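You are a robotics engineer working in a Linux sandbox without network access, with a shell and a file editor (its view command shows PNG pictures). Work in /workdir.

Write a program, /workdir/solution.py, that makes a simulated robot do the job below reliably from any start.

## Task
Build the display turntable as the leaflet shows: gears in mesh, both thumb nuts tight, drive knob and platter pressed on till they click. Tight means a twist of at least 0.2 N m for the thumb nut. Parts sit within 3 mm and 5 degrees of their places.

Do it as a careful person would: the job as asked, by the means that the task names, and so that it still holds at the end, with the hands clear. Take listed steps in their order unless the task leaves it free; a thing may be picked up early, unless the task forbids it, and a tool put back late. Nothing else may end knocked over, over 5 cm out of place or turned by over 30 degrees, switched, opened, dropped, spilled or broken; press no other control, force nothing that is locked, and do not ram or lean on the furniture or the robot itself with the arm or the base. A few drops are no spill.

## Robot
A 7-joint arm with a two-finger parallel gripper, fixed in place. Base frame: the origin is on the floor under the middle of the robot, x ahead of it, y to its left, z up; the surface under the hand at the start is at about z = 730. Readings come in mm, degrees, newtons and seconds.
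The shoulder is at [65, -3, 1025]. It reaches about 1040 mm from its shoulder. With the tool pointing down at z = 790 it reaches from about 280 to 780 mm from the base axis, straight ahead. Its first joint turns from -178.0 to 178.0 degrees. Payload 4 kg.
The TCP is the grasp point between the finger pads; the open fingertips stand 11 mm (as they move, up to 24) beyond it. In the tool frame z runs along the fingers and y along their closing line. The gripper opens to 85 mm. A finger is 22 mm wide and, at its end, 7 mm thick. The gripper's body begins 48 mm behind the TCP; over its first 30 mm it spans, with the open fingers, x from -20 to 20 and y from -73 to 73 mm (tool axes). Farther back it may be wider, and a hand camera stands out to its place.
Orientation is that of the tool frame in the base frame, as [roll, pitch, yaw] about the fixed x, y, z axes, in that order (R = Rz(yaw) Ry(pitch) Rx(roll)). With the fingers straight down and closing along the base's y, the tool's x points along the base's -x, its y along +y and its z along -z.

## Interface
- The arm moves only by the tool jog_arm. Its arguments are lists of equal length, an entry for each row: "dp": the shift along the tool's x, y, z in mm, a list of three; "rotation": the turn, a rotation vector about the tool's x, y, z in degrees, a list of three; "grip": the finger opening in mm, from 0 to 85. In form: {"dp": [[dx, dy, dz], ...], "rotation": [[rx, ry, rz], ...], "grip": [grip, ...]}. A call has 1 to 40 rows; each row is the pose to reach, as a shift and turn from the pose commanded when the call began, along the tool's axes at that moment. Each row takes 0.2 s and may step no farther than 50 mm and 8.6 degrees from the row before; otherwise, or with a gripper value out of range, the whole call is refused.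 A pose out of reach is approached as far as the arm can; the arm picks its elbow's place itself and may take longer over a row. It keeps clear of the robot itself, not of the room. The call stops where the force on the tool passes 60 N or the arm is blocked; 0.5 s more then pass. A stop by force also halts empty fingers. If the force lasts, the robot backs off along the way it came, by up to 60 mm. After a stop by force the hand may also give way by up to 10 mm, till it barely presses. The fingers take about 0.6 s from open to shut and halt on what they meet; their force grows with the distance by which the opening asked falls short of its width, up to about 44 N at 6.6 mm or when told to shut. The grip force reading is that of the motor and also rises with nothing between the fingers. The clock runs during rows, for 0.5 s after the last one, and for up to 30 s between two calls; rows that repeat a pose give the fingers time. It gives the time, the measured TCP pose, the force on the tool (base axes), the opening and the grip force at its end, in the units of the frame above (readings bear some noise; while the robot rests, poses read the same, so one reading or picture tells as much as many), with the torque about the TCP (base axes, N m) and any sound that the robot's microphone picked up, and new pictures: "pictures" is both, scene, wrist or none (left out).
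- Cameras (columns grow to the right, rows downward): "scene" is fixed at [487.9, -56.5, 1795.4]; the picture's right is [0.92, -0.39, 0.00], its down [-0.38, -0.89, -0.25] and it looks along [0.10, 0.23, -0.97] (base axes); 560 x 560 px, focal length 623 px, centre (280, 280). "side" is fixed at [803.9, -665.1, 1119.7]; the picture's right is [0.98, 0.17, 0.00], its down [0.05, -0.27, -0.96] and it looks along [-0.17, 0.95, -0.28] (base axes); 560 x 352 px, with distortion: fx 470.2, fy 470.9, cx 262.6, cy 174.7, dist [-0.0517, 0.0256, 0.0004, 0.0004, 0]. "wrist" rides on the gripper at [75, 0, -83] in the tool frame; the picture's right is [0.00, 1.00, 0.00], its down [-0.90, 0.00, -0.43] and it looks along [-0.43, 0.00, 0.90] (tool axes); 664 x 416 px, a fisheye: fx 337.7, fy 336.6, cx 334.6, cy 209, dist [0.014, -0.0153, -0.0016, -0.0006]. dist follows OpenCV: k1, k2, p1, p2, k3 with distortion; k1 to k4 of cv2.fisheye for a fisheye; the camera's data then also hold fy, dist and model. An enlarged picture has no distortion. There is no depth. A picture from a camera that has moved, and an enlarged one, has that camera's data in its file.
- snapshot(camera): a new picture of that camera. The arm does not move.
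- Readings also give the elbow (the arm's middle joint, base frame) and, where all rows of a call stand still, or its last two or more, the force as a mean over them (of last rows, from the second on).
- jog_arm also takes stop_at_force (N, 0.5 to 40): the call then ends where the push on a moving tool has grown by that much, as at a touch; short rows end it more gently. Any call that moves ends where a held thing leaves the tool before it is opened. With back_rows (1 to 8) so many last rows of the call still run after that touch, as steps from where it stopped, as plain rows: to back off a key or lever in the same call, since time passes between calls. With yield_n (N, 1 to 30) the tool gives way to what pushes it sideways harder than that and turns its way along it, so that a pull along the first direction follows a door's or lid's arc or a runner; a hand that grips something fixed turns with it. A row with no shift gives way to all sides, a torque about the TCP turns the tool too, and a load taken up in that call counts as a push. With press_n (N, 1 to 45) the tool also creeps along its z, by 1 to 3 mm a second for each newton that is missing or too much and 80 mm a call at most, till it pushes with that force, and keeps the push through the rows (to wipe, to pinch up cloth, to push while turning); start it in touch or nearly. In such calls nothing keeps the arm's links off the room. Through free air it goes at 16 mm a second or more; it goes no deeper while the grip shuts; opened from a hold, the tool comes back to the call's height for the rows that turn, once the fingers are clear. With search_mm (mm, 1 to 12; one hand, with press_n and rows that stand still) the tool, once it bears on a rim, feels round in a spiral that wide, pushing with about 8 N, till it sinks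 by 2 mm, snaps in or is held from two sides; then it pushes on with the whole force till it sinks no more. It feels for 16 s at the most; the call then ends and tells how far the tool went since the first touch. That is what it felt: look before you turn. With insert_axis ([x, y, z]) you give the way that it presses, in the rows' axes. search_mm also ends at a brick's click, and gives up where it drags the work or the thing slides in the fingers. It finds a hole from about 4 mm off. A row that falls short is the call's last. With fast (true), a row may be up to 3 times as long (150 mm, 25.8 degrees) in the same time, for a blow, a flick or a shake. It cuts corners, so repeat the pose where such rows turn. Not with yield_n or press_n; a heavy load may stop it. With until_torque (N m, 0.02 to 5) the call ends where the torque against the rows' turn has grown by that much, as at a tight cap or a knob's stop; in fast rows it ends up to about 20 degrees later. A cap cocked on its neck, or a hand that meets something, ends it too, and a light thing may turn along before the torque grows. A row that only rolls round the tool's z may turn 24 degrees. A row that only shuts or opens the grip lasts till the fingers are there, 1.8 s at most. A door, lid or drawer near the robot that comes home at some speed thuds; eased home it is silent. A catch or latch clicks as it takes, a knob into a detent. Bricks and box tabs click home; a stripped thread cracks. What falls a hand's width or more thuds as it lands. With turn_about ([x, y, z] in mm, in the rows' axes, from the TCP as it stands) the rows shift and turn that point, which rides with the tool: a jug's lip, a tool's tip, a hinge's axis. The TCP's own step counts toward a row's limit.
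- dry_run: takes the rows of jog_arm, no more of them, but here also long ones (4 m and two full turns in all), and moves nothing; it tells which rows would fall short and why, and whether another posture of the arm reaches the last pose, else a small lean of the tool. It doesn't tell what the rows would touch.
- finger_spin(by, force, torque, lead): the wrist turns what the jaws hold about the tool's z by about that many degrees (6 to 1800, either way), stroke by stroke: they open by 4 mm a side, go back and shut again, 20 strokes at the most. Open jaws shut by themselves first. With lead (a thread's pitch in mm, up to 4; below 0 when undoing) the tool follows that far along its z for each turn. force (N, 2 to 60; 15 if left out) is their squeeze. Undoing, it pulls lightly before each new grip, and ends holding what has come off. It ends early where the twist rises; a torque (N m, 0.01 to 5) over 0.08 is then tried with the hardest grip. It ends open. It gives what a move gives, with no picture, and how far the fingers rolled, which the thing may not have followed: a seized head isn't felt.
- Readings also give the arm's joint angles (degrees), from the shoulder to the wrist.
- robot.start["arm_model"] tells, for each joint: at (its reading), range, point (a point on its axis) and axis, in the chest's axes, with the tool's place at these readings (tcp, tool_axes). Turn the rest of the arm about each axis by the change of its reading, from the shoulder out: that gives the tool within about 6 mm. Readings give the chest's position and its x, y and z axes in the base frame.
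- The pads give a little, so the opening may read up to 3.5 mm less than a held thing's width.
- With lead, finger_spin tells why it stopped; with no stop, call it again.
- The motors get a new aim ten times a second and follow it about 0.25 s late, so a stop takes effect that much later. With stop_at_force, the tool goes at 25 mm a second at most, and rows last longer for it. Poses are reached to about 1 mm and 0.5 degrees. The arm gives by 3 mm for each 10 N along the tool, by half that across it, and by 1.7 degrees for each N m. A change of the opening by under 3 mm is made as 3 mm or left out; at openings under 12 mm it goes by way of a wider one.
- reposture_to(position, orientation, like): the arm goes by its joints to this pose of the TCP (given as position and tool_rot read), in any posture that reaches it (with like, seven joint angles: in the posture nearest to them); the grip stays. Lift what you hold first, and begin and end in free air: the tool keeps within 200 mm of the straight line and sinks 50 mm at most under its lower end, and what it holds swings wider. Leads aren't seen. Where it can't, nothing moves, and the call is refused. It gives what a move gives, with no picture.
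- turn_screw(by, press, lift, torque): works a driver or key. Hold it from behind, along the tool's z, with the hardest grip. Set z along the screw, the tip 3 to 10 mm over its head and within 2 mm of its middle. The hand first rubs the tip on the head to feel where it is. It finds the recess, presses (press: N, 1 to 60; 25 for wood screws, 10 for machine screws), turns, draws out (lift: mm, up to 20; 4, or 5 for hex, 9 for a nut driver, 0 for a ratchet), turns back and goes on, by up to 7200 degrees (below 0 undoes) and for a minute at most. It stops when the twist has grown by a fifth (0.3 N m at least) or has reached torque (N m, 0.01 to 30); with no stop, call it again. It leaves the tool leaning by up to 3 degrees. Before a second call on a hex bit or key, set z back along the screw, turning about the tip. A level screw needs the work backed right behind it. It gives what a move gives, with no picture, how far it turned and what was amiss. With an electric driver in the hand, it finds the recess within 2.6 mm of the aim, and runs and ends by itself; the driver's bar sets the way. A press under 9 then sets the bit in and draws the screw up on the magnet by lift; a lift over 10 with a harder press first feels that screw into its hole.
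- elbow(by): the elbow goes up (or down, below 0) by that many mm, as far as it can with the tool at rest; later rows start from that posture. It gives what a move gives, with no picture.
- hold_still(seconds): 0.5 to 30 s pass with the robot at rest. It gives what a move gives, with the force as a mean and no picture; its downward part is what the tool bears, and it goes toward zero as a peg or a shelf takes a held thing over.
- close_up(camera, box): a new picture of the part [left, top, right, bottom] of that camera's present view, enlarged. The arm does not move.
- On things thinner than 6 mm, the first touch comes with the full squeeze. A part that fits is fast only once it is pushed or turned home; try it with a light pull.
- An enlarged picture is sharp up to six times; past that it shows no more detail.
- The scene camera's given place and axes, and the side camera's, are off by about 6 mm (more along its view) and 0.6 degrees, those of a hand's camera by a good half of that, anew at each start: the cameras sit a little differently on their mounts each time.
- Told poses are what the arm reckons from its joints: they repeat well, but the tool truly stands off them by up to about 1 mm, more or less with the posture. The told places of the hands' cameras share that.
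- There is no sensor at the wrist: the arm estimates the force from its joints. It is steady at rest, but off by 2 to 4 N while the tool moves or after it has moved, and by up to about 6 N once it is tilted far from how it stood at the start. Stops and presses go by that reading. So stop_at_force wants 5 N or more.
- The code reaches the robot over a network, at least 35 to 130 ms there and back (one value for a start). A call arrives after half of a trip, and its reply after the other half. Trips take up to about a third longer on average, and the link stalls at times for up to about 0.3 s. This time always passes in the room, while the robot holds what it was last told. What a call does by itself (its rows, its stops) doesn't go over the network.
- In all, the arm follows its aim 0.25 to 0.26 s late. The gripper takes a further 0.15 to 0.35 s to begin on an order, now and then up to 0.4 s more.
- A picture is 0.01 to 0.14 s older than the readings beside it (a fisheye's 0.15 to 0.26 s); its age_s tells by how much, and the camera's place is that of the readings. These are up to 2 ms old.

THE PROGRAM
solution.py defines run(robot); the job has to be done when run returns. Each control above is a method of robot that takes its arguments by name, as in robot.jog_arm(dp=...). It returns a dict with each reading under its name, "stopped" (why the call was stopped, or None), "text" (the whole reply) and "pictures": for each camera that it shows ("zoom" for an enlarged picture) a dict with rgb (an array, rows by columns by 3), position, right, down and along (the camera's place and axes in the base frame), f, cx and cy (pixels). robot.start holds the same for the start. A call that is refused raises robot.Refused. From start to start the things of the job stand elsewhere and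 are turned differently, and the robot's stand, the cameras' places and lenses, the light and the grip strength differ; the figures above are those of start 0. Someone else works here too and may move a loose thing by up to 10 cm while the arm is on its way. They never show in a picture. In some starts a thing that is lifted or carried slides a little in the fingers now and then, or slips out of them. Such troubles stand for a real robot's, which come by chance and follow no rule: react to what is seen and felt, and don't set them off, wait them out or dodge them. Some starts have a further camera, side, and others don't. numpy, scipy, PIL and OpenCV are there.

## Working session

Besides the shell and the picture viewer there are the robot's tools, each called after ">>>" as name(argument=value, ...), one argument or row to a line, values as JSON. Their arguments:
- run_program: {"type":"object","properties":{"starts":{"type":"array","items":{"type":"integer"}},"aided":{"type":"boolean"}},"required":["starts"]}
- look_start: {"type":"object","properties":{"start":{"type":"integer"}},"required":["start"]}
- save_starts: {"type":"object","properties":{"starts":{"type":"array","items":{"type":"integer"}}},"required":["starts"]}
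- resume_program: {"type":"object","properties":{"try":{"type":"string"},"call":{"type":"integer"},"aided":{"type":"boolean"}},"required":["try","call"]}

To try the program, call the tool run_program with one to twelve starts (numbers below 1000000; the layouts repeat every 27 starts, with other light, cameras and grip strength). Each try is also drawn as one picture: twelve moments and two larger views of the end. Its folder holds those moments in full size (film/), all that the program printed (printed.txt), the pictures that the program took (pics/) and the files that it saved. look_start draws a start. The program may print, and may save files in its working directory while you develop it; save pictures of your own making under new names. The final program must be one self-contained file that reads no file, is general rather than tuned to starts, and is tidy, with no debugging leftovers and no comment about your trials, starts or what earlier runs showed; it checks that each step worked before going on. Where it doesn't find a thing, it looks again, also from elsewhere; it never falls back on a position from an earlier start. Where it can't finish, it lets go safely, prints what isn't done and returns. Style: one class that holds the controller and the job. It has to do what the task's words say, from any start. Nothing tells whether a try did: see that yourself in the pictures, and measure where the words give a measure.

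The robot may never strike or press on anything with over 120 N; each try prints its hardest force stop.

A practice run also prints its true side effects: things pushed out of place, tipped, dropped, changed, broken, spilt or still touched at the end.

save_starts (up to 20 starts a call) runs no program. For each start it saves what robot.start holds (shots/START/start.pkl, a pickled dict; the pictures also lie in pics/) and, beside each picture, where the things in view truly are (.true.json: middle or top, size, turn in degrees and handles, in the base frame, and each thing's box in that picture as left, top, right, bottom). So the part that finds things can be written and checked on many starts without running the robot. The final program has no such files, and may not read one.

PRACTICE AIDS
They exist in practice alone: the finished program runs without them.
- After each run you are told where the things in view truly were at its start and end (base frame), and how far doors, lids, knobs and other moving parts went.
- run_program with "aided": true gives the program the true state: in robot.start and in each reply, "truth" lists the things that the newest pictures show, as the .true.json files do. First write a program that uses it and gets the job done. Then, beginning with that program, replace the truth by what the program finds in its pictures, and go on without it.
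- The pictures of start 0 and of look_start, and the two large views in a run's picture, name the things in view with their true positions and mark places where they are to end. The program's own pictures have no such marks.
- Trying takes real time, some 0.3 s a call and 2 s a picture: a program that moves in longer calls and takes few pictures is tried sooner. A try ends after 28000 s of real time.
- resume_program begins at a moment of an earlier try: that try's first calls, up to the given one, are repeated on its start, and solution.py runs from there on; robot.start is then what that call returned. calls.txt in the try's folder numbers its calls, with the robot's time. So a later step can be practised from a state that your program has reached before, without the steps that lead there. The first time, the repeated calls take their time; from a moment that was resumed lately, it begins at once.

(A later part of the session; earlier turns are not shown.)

```bash
cd /workdir; cat dev/p2_vision.py; cat dev/p3_find.py
```

```text
# ---------------------------------------------------------------- pictures


def make_view(picture, correction):
    """A picture with its camera; the correction is the error of the camera's told pose."""
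    told = np.eye(4)
    told[:3, :3] = Rotation.from_matrix(
        np.column_stack([picture['right'], picture['down'], picture['along']])).as_matrix()
    told[:3, 3] = picture['position']
    return SimpleNamespace(
        told=told, pose=told @ correction, rgb=picture['rgb'],
        smooth=cv2.GaussianBlur(picture['rgb'].astype(np.float32), (0, 0), 0.9),
        focal=np.array([picture['f'], picture.get('fy', picture['f'])]),
        centre=np.array([picture['cx'], picture['cy']]),
        model=picture.get('model'), dist=picture.get('dist'), screens=[])


def project(view, points):
    """Pixel positions of points; what is behind the camera falls far outside the picture."""
    local = carry(inverse(view.pose), points)
    flat, depth = local[..., :2], local[..., 2:]
    if view.model == 'fisheye':
        radius = np.maximum(norm(flat, axis=-1, keepdims=True), 1e-9)
        angle = np.arctan2(radius, depth)
        flat = flat / radius * angle * np.polyval([*view.dist[::-1], 1], np.minimum(angle, 1.4) ** 2)
    else:
        flat = flat / np.maximum(depth, 1e-3)
        if view.dist is not None:
            square = np.minimum((flat ** 2).sum(-1, keepdims=True), 1.5)
            flat = flat * (1 + view.dist[0] * square + view.dist[1] * square ** 2)
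    return np.clip(flat * view.focal + view.centre - 0.5, -3e4, 3e4)


def sample(image, pixels):
    """Values of the image at pixel positions, given as an array of rows by columns by two."""
    return cv2.remap(image, pixels.astype(np.float32), None, cv2.INTER_LINEAR, borderMode=cv2.BORDER_REPLICATE)


def in_sight(view, points, margin=4):
    """Tells for each point whether it is in the picture and behind none of the view's screens."""
    pixels = project(view, points)
    seen = ((pixels > margin) & (pixels < np.array(view.rgb.shape[1::-1]) - margin)).all(axis=-1)
    for body, pose in view.screens:
        seen[seen] = ~hidden_by(body, pose, points[seen], view.pose[:3, 3])
    return seen


def pixels_per_mm(view, point):
    return view.focal[0] / norm(point - view.pose[:3, 3])


def edge_points(view, body, pose):
    """Points along the body's edges that the view should show.

    Gives for each: its place in the body's frame and in the world, its weight, its pixel, the
    direction across the edge in the picture and in the world, and the pixels per mm that way.
    """
    eye = carry(inverse(pose), view.pose[:3, 3])
    pieces = []
    for x, radius, z in body.rings:
        spokes = circle(1, int(np.clip(radius * 5, 20, 56)))
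        pieces.append((spokes * radius + (x, 0, z), np.cross(UP, spokes), 1.0))
    lines = list(body.lines)
    for x, radius, z0, z1 in body.walls:
        toward = eye - (x, 0, 0)
        spread = np.degrees(np.arccos(min(1.0, radius / max(norm(toward[:2]), 1e-6))))
        if spread > 45:
            for side in (-1, 1):
                foot = level(heading(toward) + side * spread) * radius + (x, 0, 0)
                lines.append((foot + UP * z0, foot + UP * z1, 1.0))
    for start, end, weight in lines:
        run = np.subtract(end, start)
        count = int(np.clip(norm(run) / 2, 5, 24))
        along = (np.arange(count)[:, None] + 1) / (count + 1)
        pieces.append((start + along * run, np.tile(unit(run), (count, 1)), weight))
    local = np.vstack([piece[0] for piece in pieces])
    tangent = np.vstack([piece[1] for piece in pieces]) @ pose[:3, :3].T
    weight = np.concatenate([np.full(len(piece[0]), piece[2]) for piece in pieces])
    world = carry(pose, local)
    keep = in_sight(view, world) & ~hidden_by(body, pose, world, view.pose[:3, 3])
    local, world, tangent = local[keep], world[keep], tangent[keep]
    across = unit(np.cross(world - view.pose[:3, 3], tangent))
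    pixel = project(view, world)
    normal = unit(project(view, world + 0.1 * tangent) - pixel)[:, ::-1] * (1, -1)
    scale = ((project(view, world + 0.1 * across) - pixel) * normal).sum(1) / 0.1
    return SimpleNamespace(local=local, world=world, weight=weight[keep], pixel=pixel, across=across,
                           normal=normal * np.sign(scale)[:, None], scale=np.maximum(np.abs(scale), 1e-3),
                           count=len(local))


def match_edges(view, edges, reach):
    """Looks across each edge point for the picture's edge; gives its offset in mm and its strength."""
    width = max(2.0, reach * float(np.median(edges.scale)))
    steps = np.arange(-np.ceil(width) - 1, np.ceil(width) + 1.01, 0.5)
    line = edges.pixel[:, None] + edges.normal[:, None] * steps[:, None]
    sideways = edges.normal[:, None, ::-1] * (1, -1)
    colours = sum(sample(view.smooth, line + k * sideways) for k in (-1.5, 0, 1.5)) / 3
    slope = norm(colours[:, 2:] - colours[:, :-2], axis=2)
    steps = steps[2:-2]
    left, middle, right = slope[:, :-2], slope[:, 1:-1], slope[:, 2:]
    merit = np.where((middle >= left) & (middle >= right), np.sqrt(middle) * np.exp(-0.8 * (steps / width) ** 2), 0)
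    best = np.arange(edges.count), merit.argmax(axis=1)
    curve = np.minimum(left[best] - 2 * middle[best] + right[best], -1e-6)
    offset = steps[best[1]] + np.clip(0.25 * (left[best] - right[best]) / curve, -0.5, 0.5)
    return offset / edges.scale, np.where(merit[best] > 0, middle[best], 0)


def edge_map(image, blur):
    """The colour structure tensor (xx, xy, yy) of an image."""
    soft = cv2.GaussianBlur(image, (0, 0), blur)
    dx, dy = (cv2.Sobel(soft, cv2.CV_32F, *order) * (blur / 8) for order in ((1, 0), (0, 1)))
    return np.dstack([(dx * dx).sum(2), (dx * dy).sum(2), (dy * dy).sum(2)])


def edge_merit(tensor, nx, ny):
    """Between 0 and 1: how clearly there is an edge across the direction (nx, ny)."""
    across = tensor[..., 0] * nx * nx + 2 * tensor[..., 1] * nx * ny + tensor[..., 2] * ny * ny
    along = tensor[..., 0] + tensor[..., 2] - across
    clear = np.maximum(np.sqrt(np.maximum(across, 0)) - 1.5 * np.sqrt(np.maximum(along, 0)), 0)
    return clear / (clear + 4)


def snap(view, body, poses, span, directions=((1, 0, 0), (0, 1, 0)), step=0.7):
    """The best of the poses, shifted by up to span along two directions to where its edges show best."""
    blur = round(max(1.0, 0.6 * step * pixels_per_mm(view, poses[0][:3, 3])), 1)
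    maps = vars(view).setdefault('edge_maps', {})
    if blur not in maps:
        maps[blur] = edge_map(view.rgb.astype(np.float32), blur)
    ticks = np.arange(-round(span / step), round(span / step) + 1) * step
    grid = np.stack(np.meshgrid(ticks, ticks), axis=-1).reshape(-1, 2)
    directions = np.asarray(directions, float)
    best = -1.0, poses[0]
    for pose in poses:
        edges = edge_points(view, body, pose)
        if edges.count < 12:
            continue
        pixels = project(view, edges.world[None] + (grid @ directions)[:, None])
        merit = edge_merit(sample(maps[blur], pixels), *edges.normal.T) @ edges.weight / edges.weight.sum()
        if merit.max() > best[0]:
            best = merit.max(), shifted(pose, grid[merit.argmax()] @ directions)
    return best[1]


def fit(view, body, pose, slack, reaches=(1.5, 1.0, 0.6, 0.5)):
    """Moves the pose till the body's edges lie on the picture's.

    slack: how far the pose may be off along and about its own x, y, z axes (0 holds it fixed).
    Gives the pose, its support (the share of edge points that meet an edge) and those points.
    """
    slack = np.asarray(slack, float)
    first, change = pose, np.zeros(6)
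    for reach in (*reaches, None):
        edges = edge_points(view, body, pose)
        if edges.count < 20:
            return SimpleNamespace(pose=pose, support=0.0, count=edges.count)
        offset, strength = match_edges(view, edges, reach or reaches[-1])
        weight = edges.weight * np.clip((strength - 1.5) / 4, 0, 1)
        if reach is None:
            break
        across = edges.across @ pose[:3, :3]
        effect = np.hstack([across, np.radians(np.cross(edges.local, across))]) * slack
        softness = np.maximum(reach / 4, 0.35 / edges.scale)
        step = np.zeros(6)
        for _ in range(6):
            trust = weight / (1 + ((offset - effect @ step) / softness) ** 2) / (2 * softness) ** 2
            step = np.linalg.solve(effect.T @ (effect * trust[:, None]) + np.eye(6),
                                   effect.T @ (trust * offset) - change)
        change += step
        pose = first @ frame((change * slack)[:3], (change * slack)[3:])
    met = (np.abs(offset) < np.maximum(0.25, 0.9 / edges.scale)) & (strength > 2.5)
    return SimpleNamespace(pose=pose, support=float(edges.weight @ met / edges.weight.sum()), count=edges.count,
                           local=edges.local, across=edges.across, weight=weight,
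                           found=edges.world + edges.across * offset[:, None])


def tooth_phase(view, kind, pose):
    """The heading of one of the gear's teeth and how clearly the teeth show."""
    teeth = TEETH[kind]
    spokes = circle(1, 16 * teeth)
    points = carry(pose, spokes * (1.25 * teeth + 0.3) + UP * 7)
    seen = in_sight(view, points) & ~hidden_by(SHAPES[kind], pose, points, view.pose[:3, 3])
    if seen.sum() < 48:
        return 0.0, 0.0
    tint = sample(view.smooth, project(view, points[seen])[None])[0, :, 0]
    wave = (tint - tint.mean()) @ (spokes[seen] @ (1, 1j, 0)) ** teeth
    phase = heading(pose[:3, 0]) + np.degrees(np.angle(wave)) / teeth
    return phase, float(abs(wave) / seen.sum() / (tint.std() + 1))


def level_grid(pose, half, pitch):
    """Points spaced by pitch, as rows by columns, that reach half (x, y) each way in the pose's plane."""
    x, y = np.meshgrid(*(np.arange(-round(side / pitch), round(side / pitch) + 1) * pitch for side in half))
    return carry(pose, np.dstack([x, y, np.zeros_like(x)]))


def colour_is(name, rgb):
    """Tells for each pixel whether it may be of that colour, whatever the light."""
    red, green, blue = np.moveaxis(np.asarray(rgb, float) + 5, -1, 0)
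    if name == 'mat':
        return (green > 1.22 * red) & (green < 1.38 * blue) & (blue < 1.2 * green)
    return np.ones(red.shape, bool)


def find_mat(view, height):
    """The pose of the cutting mat, or None if too little of it shows."""
    points = level_grid(upright((400, 0, height)), (1000, 1200), 3.0)
    green = colour_is('mat', sample(view.smooth, project(view, points))) & in_sight(view, points)
    green = cv2.morphologyEx(green.astype(np.uint8), cv2.MORPH_OPEN, np.ones((5, 5), np.uint8))
    _, labels, stats, _ = cv2.connectedComponentsWithStats(green)
    patches = points[(green > 0) & (stats[labels, cv2.CC_STAT_AREA] > 600)]
    if not len(patches):
        return None
    middle, size, yaw = cv2.minAreaRect(patches[:, :2].astype(np.float32))
    if np.abs(np.sort(size)[::-1] - 2 * MAT_HALF).max() > 25:
        return None
    yaw += 90 * (size[0] < size[1])
    return upright((*middle, height), heading(middle) - 90 + wrap(yaw - heading(middle) + 90, 180))


def find_leaflet(view, guess, span):
    """The leaflet's fit within span of the guess."""
    poses = [guess @ upright((0, 0, 0), yaw) for yaw in np.linspace(-1, 1, 9) * span / 12]
    pose = snap(view, LEAFLET_EDGES, poses, span, guess[:3, :2].T, step=span / 30)
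    return fit(view, LEAFLET_EDGES, pose, (5, 5, 0, 0, 0, 1), (5, 4, 3))


def spot(view, body, ground, half, pitch=1.0):
    """The places within half (x, y) of the ground pose where the body's level edges show best.

    Gives pairs of merit and pose, the best first.
    """
    marks = [(spoke * radius + (x, 0, z), heading(spoke)) for x, radius, z in body.rings if z > 0
             for spoke in circle(1, 16 if radius < 8 else 32)]
    marks += [(point, heading(np.subtract(end, start)) + 90) for start, end, _ in body.lines
              for point in np.linspace(start, end, int(norm(np.subtract(end, start)) / 6))]
    rim = int(body.radius / pitch) + 2
    points = level_grid(ground, np.add(half, rim * pitch), pitch)
    blur = 0.5 * pitch * pixels_per_mm(view, ground[:3, 3])
    image = cv2.GaussianBlur(view.rgb.astype(np.float32), (0, 0), max(blur, 0.5))
    merits = {}
    for z in {point[2] for point, _ in marks}:
        tensor = edge_map(sample(image, project(view, points + UP * z)), 1.0)
        merits[z] = [edge_merit(tensor, *level(22.5 * k)[:2].astype(np.float32)) for k in range(8)]
    points = points[rim:-rim, rim:-rim]
    rows, columns = points.shape[:2]
    best, best_yaw = np.zeros((2, rows, columns), np.float32)
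    for yaw in np.arange(0, 360, pitch) if body.lines else (0,):
        total, turn = np.zeros_like(best), upright((0, 0, 0), yaw)
        for point, across in marks:
            x, y = np.rint(carry(turn, point)[:2] / pitch).astype(int) + rim
            total += merits[point[2]][round((across + yaw) / 22.5) % 8][y:y + rows, x:x + columns]
        best_yaw[total > best] = yaw
        best = np.maximum(best, total)
    peaks = (best == cv2.dilate(best, np.ones((15, 15), np.uint8))) & (best > 0.08 * len(marks))
    peaks[peaks] = in_sight(view, points[peaks] + UP * max(merits))
    return [(best[peaks][i] / len(marks), upright(points[peaks][i], heading(ground[:3, 0]) + best_yaw[peaks][i]))
            for i in np.argsort(-best[peaks])]


def face_colour(view, body, pose):
    radius, z = body.face
    points = carry(pose, circle(radius, 24) + UP * z)
    seen = in_sight(view, points) & ~hidden_by(body, pose, points, view.pose[:3, 3])
    return np.median(sample(view.smooth, project(view, points[seen])[None])[0], axis=0) if seen.any() else np.zeros(3)


def best_fit(view, body, poses, span, directions=((1, 0, 0), (0, 1, 0))):
    """The best fit near any of the poses; it tilts or lifts the part only if that fits clearly better."""
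    turn = 1 if body.lines else 0
    yaws = np.linspace(-1, 1, 5) * span / 8 if body.lines else (0,)
    step = max(0.5, span / 24)
    fits = [fit(view, body, snap(view, body, [pose @ upright((0, 0, 0), yaw) for yaw in yaws], span, directions, step),
                (3, 3, 0.4, 0, 0, turn)) for pose in poses]
    best = max(fits, key=lambda seen: seen.support)
    free = fit(view, body, best.pose, (3, 3, 3, 4, 4, turn), (3, 2, 1.5, 1, 0.6, 0.5))
    return free if free.support > best.support + 0.04 else best


def resting_poses(body, pose, mat):
    """The ways a part can stand about there: on the mat, beside it, or tipped over its edge."""
    flat = upright((*pose[:2, 3], mat[2, 3]), heading(pose[:3, 0]))
    on_mat = carry(inverse(mat), flat[:3, 3])[:2]
    beyond = np.abs(on_mat) - MAT_HALF
    if beyond.max() < -12:
        return [flat]
    outward = mat[:3, beyond.argmax()] * np.sign(on_mat[beyond.argmax()])
    tilts = np.degrees(np.arctan(MAT_THICKNESS / body.radius / np.array([1.0, 1.35, 1.8])))
    return [flat, shifted(flat, -UP * MAT_THICKNESS)] + [
        frame(flat[:3, 3] - UP * 0.5, np.cross(UP, outward) * tilt) @ upright((0, 0, 0), heading(pose[:3, 0]))
        for tilt in tilts]


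def solve_camera(sightings, base):
    """The camera correction and the level base pose that explain all sightings, and the error left."""
    def misses(unknown):
        correction = frame(unknown[:3], unknown[3:6])
        pose = shifted(base @ upright((0, 0, 0), unknown[9]), unknown[6:9])
        errors = []
        for view, seen in sightings:
            moved = view.told @ correction @ inverse(view.pose)
            miss = ((carry(pose, seen.local) - carry(moved, seen.found)) * seen.across).sum(1)
            errors.append(miss * np.sqrt(seen.weight))
        return errors

    prior = 0.3 / np.array([4, 4, 8, 0.4, 0.4, 0.4])
    unknown = np.zeros(10)
    for softness in (5.0, 0.3):
        unknown = least_squares(lambda u: np.concatenate(misses(u) + [u[:6] * prior]), unknown,
                                loss='soft_l1', f_scale=softness).x
    error = max(np.median(np.abs(miss[seen.weight > 0.5])) for miss, (_, seen) in zip(misses(unknown), sightings))
    return frame(unknown[:3], unknown[3:6]), shifted(base @ upright((0, 0, 0), unknown[9]), unknown[6:9]), error
```

```bash
cd /workdir; sed -n 1,380p dev/p4_robot.py
```

```text
# ---------------------------------------------------------------- the robot and the job

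FLY_HEIGHT = 78.0
ATTEMPTS = 7
NUT_TWIST, LEAST_NUT_TWIST = 0.4, 0.24
MOST_PUSH = 42.0
SURVEY_PLACES = ((-230, -120), (230, -120), (-290, 90), (290, 90), (0, -180))


class TurntableBuilder:
    """Drives the robot, keeps track of where things are and builds the turntable.

    Whatever goes wrong in a step raises RuntimeError; the step then starts over from what is seen.
    """

    def __init__(self, robot):
        self.robot = robot
        self.clicked = False
        self.read(robot.start)
        self.aim = self.tool.copy()
        self.grip = 85.0
        self.lenses = dict(robot.start['pictures'])
        self.corrections = {'wrist': np.eye(4), 'scene': np.eye(4)}
        model = robot.start['arm_model']
        shoulder, elbow, wrist = (np.array(model['point'][i]) for i in (1, 3, 5))
        self.shoulder = np.array([*model['point'][0][:2], shoulder[2]]) + robot.start['chest position']
        self.arm_length = norm(elbow - shoulder) + norm(wrist - elbow)
        self.hand_length = norm(wrist - model['tcp'])
        self.mat = self.leaflet = self.base = self.held = None
        self.loose = []
        self.fitted = []
        self.done = []

    # ------------------------------------------------------------ moving

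    def read(self, reply):
        self.reply = reply
        self.tool = frame(reply['position'])
        self.tool[:3, :3] = Rotation.from_euler('xyz', reply['tool_rot'], degrees=True).as_matrix()
        self.clicked |= any(sound in str(reply.get('heard')) for sound in ('snap', 'click'))
        return reply

    def jog(self, poses, grip=None, **options):
        """Runs the tool through the poses, a row each; tells whether it got through unstopped."""
        self.grip = self.grip if grip is None else float(np.clip(grip, 0, 85))
        through = True
        for first in range(0, len(poses), 40):
            rows = [inverse(self.aim) @ pose for pose in poses[first:first + 40]]
            reply = self.read(self.robot.jog_arm(
                dp=[row[:3, 3].tolist() for row in rows], rotation=[rotation_of(row).tolist() for row in rows],
                grip=[self.grip] * len(rows), **options))
            through = not reply['stopped'] and 'out of reach' not in reply['text']
            self.aim = self.aim @ rows[-1] if through else self.tool.copy()
            if not through:
                break
        if self.held is not None and self.reply['opening'] < SHAPES[self.held.kind].width - 6:
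            kind, self.held = self.held.kind, None
            raise RuntimeError(f'the {kind} has slipped out of the fingers')
        return through

    def bearing(self, point):
        return heading(point - self.shoulder)

    def roll_of(self, pose):
        """The hand's yaw against the arm's plane, which is about the last joint's angle."""
        return wrap(yaw_and_lean(pose)[0] - self.bearing(pose[:3, 3]))

    def path(self, start, goals, step=35.0, unwind=False):
        """Poses along straight legs; with unwind the hand turns the way round that its last joint allows."""
        joints = self.reply['joint angles']
        roll = joints[6] + joints[4] * np.cos(np.radians(joints[5]))
        roll += wrap(self.roll_of(start) - roll)
        state = np.r_[start[:3, 3], self.bearing(start[:3, 3]) + roll, yaw_and_lean(start)[1]]
        poses = []
        for goal in goals:
            end = np.r_[goal[:3, 3], self.bearing(goal[:3, 3]) + self.roll_of(goal), yaw_and_lean(goal)[1]]
            change = end - state
            if not unwind:
                change[3] = wrap(change[3])
            count = int(np.ceil(max(norm(change[:3]) / step, (abs(change[3]) + norm(change[4:])) / 7, 0.5)))
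            for share in np.arange(1, count + 1) / count:
                between = state + change * share
                poses.append(hand_pose(between[:3], between[3], between[4:]))
            state = state + change
        return poses

    def line_to(self, goal, step=20.0, rest=2, **options):
        return self.jog(self.path(self.aim, [goal], step) + [goal] * rest, **options)

    def feel_to(self, goal, step):
        """Goes towards the goal till it meets something; tells whether it got there."""
        return self.line_to(goal, step, stop_at_force=9)

        self.jog([self.aim] * 3, grip=opening)

    def reachable(self, pose, spare=8.0):
        wrist = carry(pose, (0, 0, -self.hand_length))
        return 235 < norm(wrist - self.shoulder) < self.arm_length - spare and abs(self.roll_of(pose)) < 155

    def obstacles(self, but=None):
        """The shapes and poses of all that stands about, but for a loose part or the base."""
        found = [(SHAPES[thing.kind], thing.pose) for thing in self.loose if thing is not but]
        if self.base is not None and but is not self.base:
            found.append((assembly(self.fitted), self.base))
        if self.leaflet is not None:
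            found += [(LEAFLET_SOLIDS, self.leaflet @ frame(rotation=(-LEAFLET_LEAN, 0, 0))), (ROOM, self.mat)]
        return found

    def balls(self, opening, cargo=True):
        """The hand and the underside of what it holds as balls (x, y, z, radius) in the tool frame."""
        if self.held is None or not cargo:
            return hand_balls(opening)
        if self.held.kind == 'bridge bar':
            points = [(x, y, 4) for x in np.linspace(-114, 114, 15) for y in (-12, 12)]
        else:
            points = circle(SHAPES[self.held.kind].radius - 4, 12) + UP * 4
        return np.vstack([hand_balls(opening), np.c_[carry(self.held.pose, points), np.full(len(points), 4.0)]])

    def clearance(self, poses, opening, but=None, cargo=True):
        """The least gap between the obstacles and the hand and forearm at these poses."""
        balls = self.balls(opening, cargo)
        wrists = np.array([carry(pose, (0, 0, -self.hand_length)) for pose in poses])
        points = np.vstack([carry(pose, balls[:, :3]) for pose in poses]
                           + [wrists + unit(self.shoulder - wrists) * (1, 1, 0) * along for along in (70, 140, 210)])
        radii = np.r_[np.tile(balls[:, 3], len(poses)), np.full(3 * len(poses), 50.0)]
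        gaps = [distance_to(body, pose, points) - radii for body, pose in self.obstacles(but)]
        gaps.append(np.where(radii > 8, points[:, 2] - radii - self.mat[2, 3], np.inf))
        return min(gap.min() for gap in gaps)

    def aloft(self, pose):
        """The pose, raised if need be so that hand and cargo pass over all that stands on the mat."""
        balls = self.balls(self.grip)
        lowest = (carry(pose, balls[:, :3])[:, 2] - balls[:, 3]).min()
        height = max(FLY_HEIGHT, assembly(self.fitted).height + 12)
        return shifted(pose, UP * max(0.0, self.mat[2, 3] + height - lowest))

    def route(self, start, end, opening):
        """The poses of the freest way between two poses aloft."""
        best = None
        for back, up in ((0, 0), (0, 40), (60, 0), (60, 40), (120, 20), (180, 40), (240, 60)):
            for shares in ((0, 1), (1, 0), (1, 1)) if back else ((1, 1),):
                detour = [shifted(pose, UP * up - self.mat[:3, 1] * back * share)
                          for pose, share in zip((start, end), shares)]
                poses = self.path(start, detour + [end] if back or up else [end], unwind=True)
                spans = norm([carry(pose, (0, 0, -self.hand_length)) - self.shoulder for pose in poses], axis=1)
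                merit = min(self.clearance(poses, opening), 14) - 0.01 * (back + up)
                merit -= 30 * (spans.max() > self.arm_length - 2 or spans.min() < 228)
                if best is None or merit > best[0]:
                    best = merit, poses
            if best[0] > 11:
                break
        if best[0] < 0:
            raise RuntimeError('there is no free way for the hand')
        return best[1]

    def travel(self, goal, grip=None):
        """Takes the hand up, across by a free route and down to the goal."""
        opening = max(self.reply['opening'], self.grip if grip is None else grip)
        start, end = self.aloft(self.aim), self.aloft(goal)
        rise = self.path(self.aim, [start], 15) if start[2, 3] > self.aim[2, 3] + 0.1 else []
        sink = self.path(end, [goal], 20) if end[2, 3] > goal[2, 3] + 0.1 else []
        if not self.jog(rise + self.route(start, end, opening) + sink + [goal] * 3, grip):
            raise RuntimeError('the arm has not got where it was sent')
        error = inverse(self.aim) @ self.tool
        if norm(error[:3, 3]) > 0.7 or norm(rotation_of(error)) > 0.4:
            self.aim = self.tool.copy()

    def stand_aside(self, bearing):
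        """Swings the hand, high and close to the robot, round to the bearing."""
        now, roll = self.bearing(self.aim[:3, 3]), np.clip(self.roll_of(self.aim), -120, 120)
        bearings = np.linspace(now, bearing, 2 + int(abs(bearing - now) / 20))
        goals = [hand_pose(self.shoulder + level(each) * 380 + UP * 20, each + roll) for each in bearings]
        self.jog(self.path(self.aim, goals, unwind=True) + goals[-1:] * 2)

    # ------------------------------------------------------------ looking

    def view_of(self, picture, camera, but):
        """The picture with all that may hide things in it."""
        view = make_view(picture, self.corrections[camera])
        view.screens = self.obstacles(but) + [(hand_shape(self.reply['opening']), self.tool)]
        if self.held is not None and but is not self.held:
            view.screens.append((SHAPES[self.held.kind], self.tool @ self.held.pose))
        return view

    def snapshot(self, camera='wrist', but=None):
        return self.view_of(self.robot.snapshot(camera=camera)['pictures'][camera], camera, but)

    def close_up(self, point, radius, camera='wrist', but=None):
        """An enlarged view of what lies within the radius of the point."""
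        wide = make_view(self.lenses[camera], self.corrections[camera])
        if camera == 'wrist':
            wide.pose = self.tool @ CAMERA_POSE @ self.corrections[camera]
        size = np.array(wide.rgb.shape[1::-1])
        half = max(radius * pixels_per_mm(wide, point), size[0] / 12)
        centre = np.clip(project(wide, point), 20, size - 20)
        box = np.r_[np.maximum(centre - half, 0), np.minimum(centre + half, size)]
        reply = self.robot.close_up(camera=camera, box=[int(edge) for edge in box])
        return self.view_of(reply['pictures']['zoom'], camera, but)

    def go_and_face(self, point, distance, yaw, lean=(0, 0, 0)):
        """Puts the wrist camera at that distance from the point, as near as it can to that attitude.

        Tells whether there was a place for it.
        """
        bearing = self.bearing(point)
        options = sorted((abs(tilt) + abs(twist) / 2, tilt, twist)
                         for tilt in range(-20, 61, 10) for twist in (0, -25, 25, -50, 50))
        for _, tilt, twist in options:
            pose = hand_pose((0, 0, 0), yaw + twist, lean + lean_towards(bearing, tilt))
            pose = shifted(pose, point - carry(pose @ CAMERA_POSE, (0, -0.22 * distance, 0.975 * distance)))
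            if self.reachable(pose) and self.clearance([pose], 85) > 25:
                self.travel(pose)
                return True
        return False

    def find_bench(self):
        """Finds the mat, the leaflet and the base with the scene camera, moving the arm out of its way."""
        camera = self.lenses['scene']
        sight = np.array(camera['along'])
        ahead = self.bearing(camera['position'] + sight * (BENCH_TOP - camera['position'][2]) / sight[2])
        side = 1 if self.bearing(self.tool[:3, 3]) > ahead else -1
        for aside in (None, 60 * side, -60 * side):
            if aside is not None:
                self.stand_aside(ahead + aside)
            view = self.snapshot('scene')
            self.mat = find_mat(view, BENCH_TOP + MAT_THICKNESS)
            if self.mat is None:
                continue
            leaflet = find_leaflet(view, self.mat @ frame((0, 40, 0)), 90)
            self.note('bench', self.mat, leaflet)
            if leaflet.support > 0.4:
                self.leaflet = leaflet.pose
                if self.find_base('scene', self.mat, MAT_HALF):
                    return
                self.leaflet = None
        raise RuntimeError('the mat, the leaflet and the base are not to be seen')

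    def find_base(self, camera, ground, half):
        """Looks for the base within half (x, y) of the ground pose; tells whether it is there."""
        body = assembly(self.fitted)
        for _, pose in spot(self.snapshot(camera, self.base), body, ground, half, 2.5)[:2]:
            view = self.close_up(carry(pose, UP * 20), 150, camera, self.base)
            rise = 10 if camera == 'scene' else 0
            seen = fit(view, body, pose, (5, 5, rise, 0, 0, 1), (4, 3, 2, 1.5, 1, 0.6))
            self.note('find base', camera, seen)
            if seen.support > 0.6:
                self.base = upright((*seen.pose[:2, 3], ground[2, 3]), heading(seen.pose[:3, 0]))
                return True
        return False

    def facing(self):
        """The heading square to the base that points away from the robot."""
        bearing = self.bearing(self.base[:3, 3])
        return bearing + wrap(heading(self.base[:3, 1]) - bearing, 180)

    def calibrate(self):
        """Measures the wrist camera's error and the base's pose from views of the base."""
        body, guess, sightings = assembly([]), self.base, []
        for turn, tilt in ((0, 0), (0, 25), (60, 25), (100, 0), (0, -25), (-60, -25), (-100, 0)):
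            middle = carry(self.base, UP * 20)
            if not self.go_and_face(middle, 240, self.facing() + turn, lean_towards(self.bearing(middle) + 90, tilt)):
                continue
            view = self.close_up(middle, 150, but=self.base)
            poses = [self.base @ upright((0, 0, z), yaw) for z in range(-18, 19, 6)
                     for yaw in ((0,) if sightings else (0, -1.2, 1.2))]
            pose = snap(view, body, poses, 16 if sightings else 36, step=1.0)
            seen = fit(view, body, pose, (5, 5, 10, 0.3, 0.3, 1), (4, 3, 2, 1.5, 1, 0.6, 0.5))
            self.note('calibration view', turn, tilt, seen)
            if seen.support > 0.75:
                self.base = upright((*seen.pose[:2, 3], guess[2, 3]), heading(seen.pose[:3, 0]))
                sightings.append((view, seen))
        if len(sightings) < 5:
            raise RuntimeError('the wrist camera has had too few views of the base')
        correction, base, error = solve_camera(sightings, self.base)
        self.note('calibrated', correction, rotation_of(correction), base, error)
        if error > 0.35:
            raise RuntimeError('the views of the base disagree')
        self.corrections['wrist'], self.base = correction, base
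        self.mat, self.leaflet = (shifted(pose, base[:3, 3] - guess[:3, 3]) for pose in (self.mat, self.leaflet))

    def measure_leaflet(self):
        """Measures the leaflet with the wrist camera, so that the hand can work close beside it."""
        foot = self.leaflet[:3, 3]
        if self.go_and_face(foot, 300, heading(self.leaflet[:3, 1]), lean_towards(self.bearing(foot), 20)):
            view = self.snapshot()
            view.screens = view.screens[-1:]
            seen = find_leaflet(view, self.leaflet, 24)
            self.note('leaflet', seen)
            if seen.support > 0.5:
                self.leaflet = seen.pose

    def measure_base(self, step):
        """Measures the base about the step's place; gives that view."""
        body = assembly(self.fitted)
        whole = step.kind == 'bridge bar'
        view = self.close_up(carry(self.base, (step.x, 0, 25)), 140 if whole else 75, but=self.base)
        seen = fit(view, body, snap(view, body, [self.base], 3), (3, 3, 0, 0, 0, 1 if whole else 0.05))
        self.note('base', seen)
        if seen.support > 0.6:
            self.base = seen.pose
            view.screens.append((body, self.base))
            return view
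        for turn in (0, 70, -70):
            if (self.go_and_face(self.base[:3, 3], 300, self.facing() + turn)
                    and self.find_base('wrist', self.base, (130, 130))):
                raise RuntimeError('the base has been moved')
        raise RuntimeError('the base is not to be seen')

    def measure_part(self, kind, poses, span, but=None):
        """Measures a part in a close-up; gives its pose, or None if it is not within span of the poses.

        A gear's pose has a tooth on its x axis.
        """
        body = SHAPES[kind]
        view = self.close_up(carry(poses[0], UP * body.height / 2), body.radius + body.height / 3 + span + 6, but=but)
        seen = best_fit(view, body, poses, span)
        colour = face_colour(view, body, seen.pose)
        self.note('part', kind, seen, colour)
        if seen.support < 0.62 or not colour_is(body.colour, colour):
            return None
        if kind in TEETH:
            phase, clarity = tooth_phase(view, kind, seen.pose)
            if clarity > 0.3:
                return seen.pose @ upright((0, 0, 0), wrap(phase - heading(seen.pose[:3, 0]), 360 / TEETH[kind]))
        return seen.pose

    def measure_held(self):
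        """Measures how the part sits in the fingers."""
        body = SHAPES[self.held.kind]
        pose = self.tool @ self.held.pose
        if body.lines:
            view = self.close_up(carry(self.tool, (35, 0, 22)), 85)
        else:
            view = self.close_up(carry(pose, UP * body.height / 2), body.radius + body.height / 3 + 14)
        view.screens = [(hand_shape(body.width), self.tool)]
        seen = best_fit(view, body, [pose], 2, self.tool[:3, :2].T)
        self.note('held', self.held.kind, seen, inverse(self.tool) @ seen.pose, self.held.pose)
        if seen.support < 0.55:
            raise RuntimeError(f'the {self.held.kind} is not to be made out in the fingers')
        self.held.pose = inverse(self.tool) @ seen.pose

    def missing(self, kind):
        """How many parts of the kind are neither built in, nor in the hand, nor known to lie somewhere."""
        return sum(step.kind == kind for step in STEPS) - sum(
            thing is not None and thing.kind == kind for thing in self.fitted + self.loose + [self.held])

    def look_around(self, centre, half, kinds):
        """Looks for parts of these kinds that have not yet been seen within half of the centre."""
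        view = self.snapshot()
        ground = upright((*centre[:2], self.mat[2, 3]), heading(self.mat[:3, 0]))
        for kind in kinds:
            body = SHAPES[kind]
            for merit, pose in spot(view, body, ground, (half, half), 2.5 if body.lines else 1.0)[:8]:
                middle = carry(pose, [UP * 5])
                if min(distance_to(*obstacle, middle)[0] for obstacle in self.obstacles()) < body.width / 4:
                    continue
                seen = fit(view, body, pose, (3, 3, 0, 0, 0, 1 if body.lines else 0), (2, 1.5, 1))
                self.note('candidate', kind, merit, seen, face_colour(view, body, seen.pose))
                if seen.support < 0.6 or not colour_is(body.colour, face_colour(view, body, seen.pose)):
                    continue
                pose = self.measure_part(kind, resting_poses(body, seen.pose, self.mat), 4)
                if pose is None:
                    continue
                if not self.missing(kind):
                    self.forget(min((thing for thing in self.loose if thing.kind == kind),
                                    key=lambda thing: norm(thing.pose[:3, 3] - pose[:3, 3])))
                self.loose.append(SimpleNamespace(kind=kind, pose=pose))
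                if not self.missing(kind):
                    break

    def forget(self, thing):
        self.loose = [other for other in self.loose if other is not thing]

    def survey(self, kinds, rounds):
        """Looks over the mat from one place after another till no part of these kinds is missing."""
        for distance, turn in ((270, 0), (220, 70), (320, -70))[:rounds]:
            for place in sorted((carry(self.mat, (x, y, 0)) for x, y in SURVEY_PLACES),
                                key=lambda place: norm(place - self.tool[:3, 3])):
                if not any(self.missing(kind) for kind in kinds):
```

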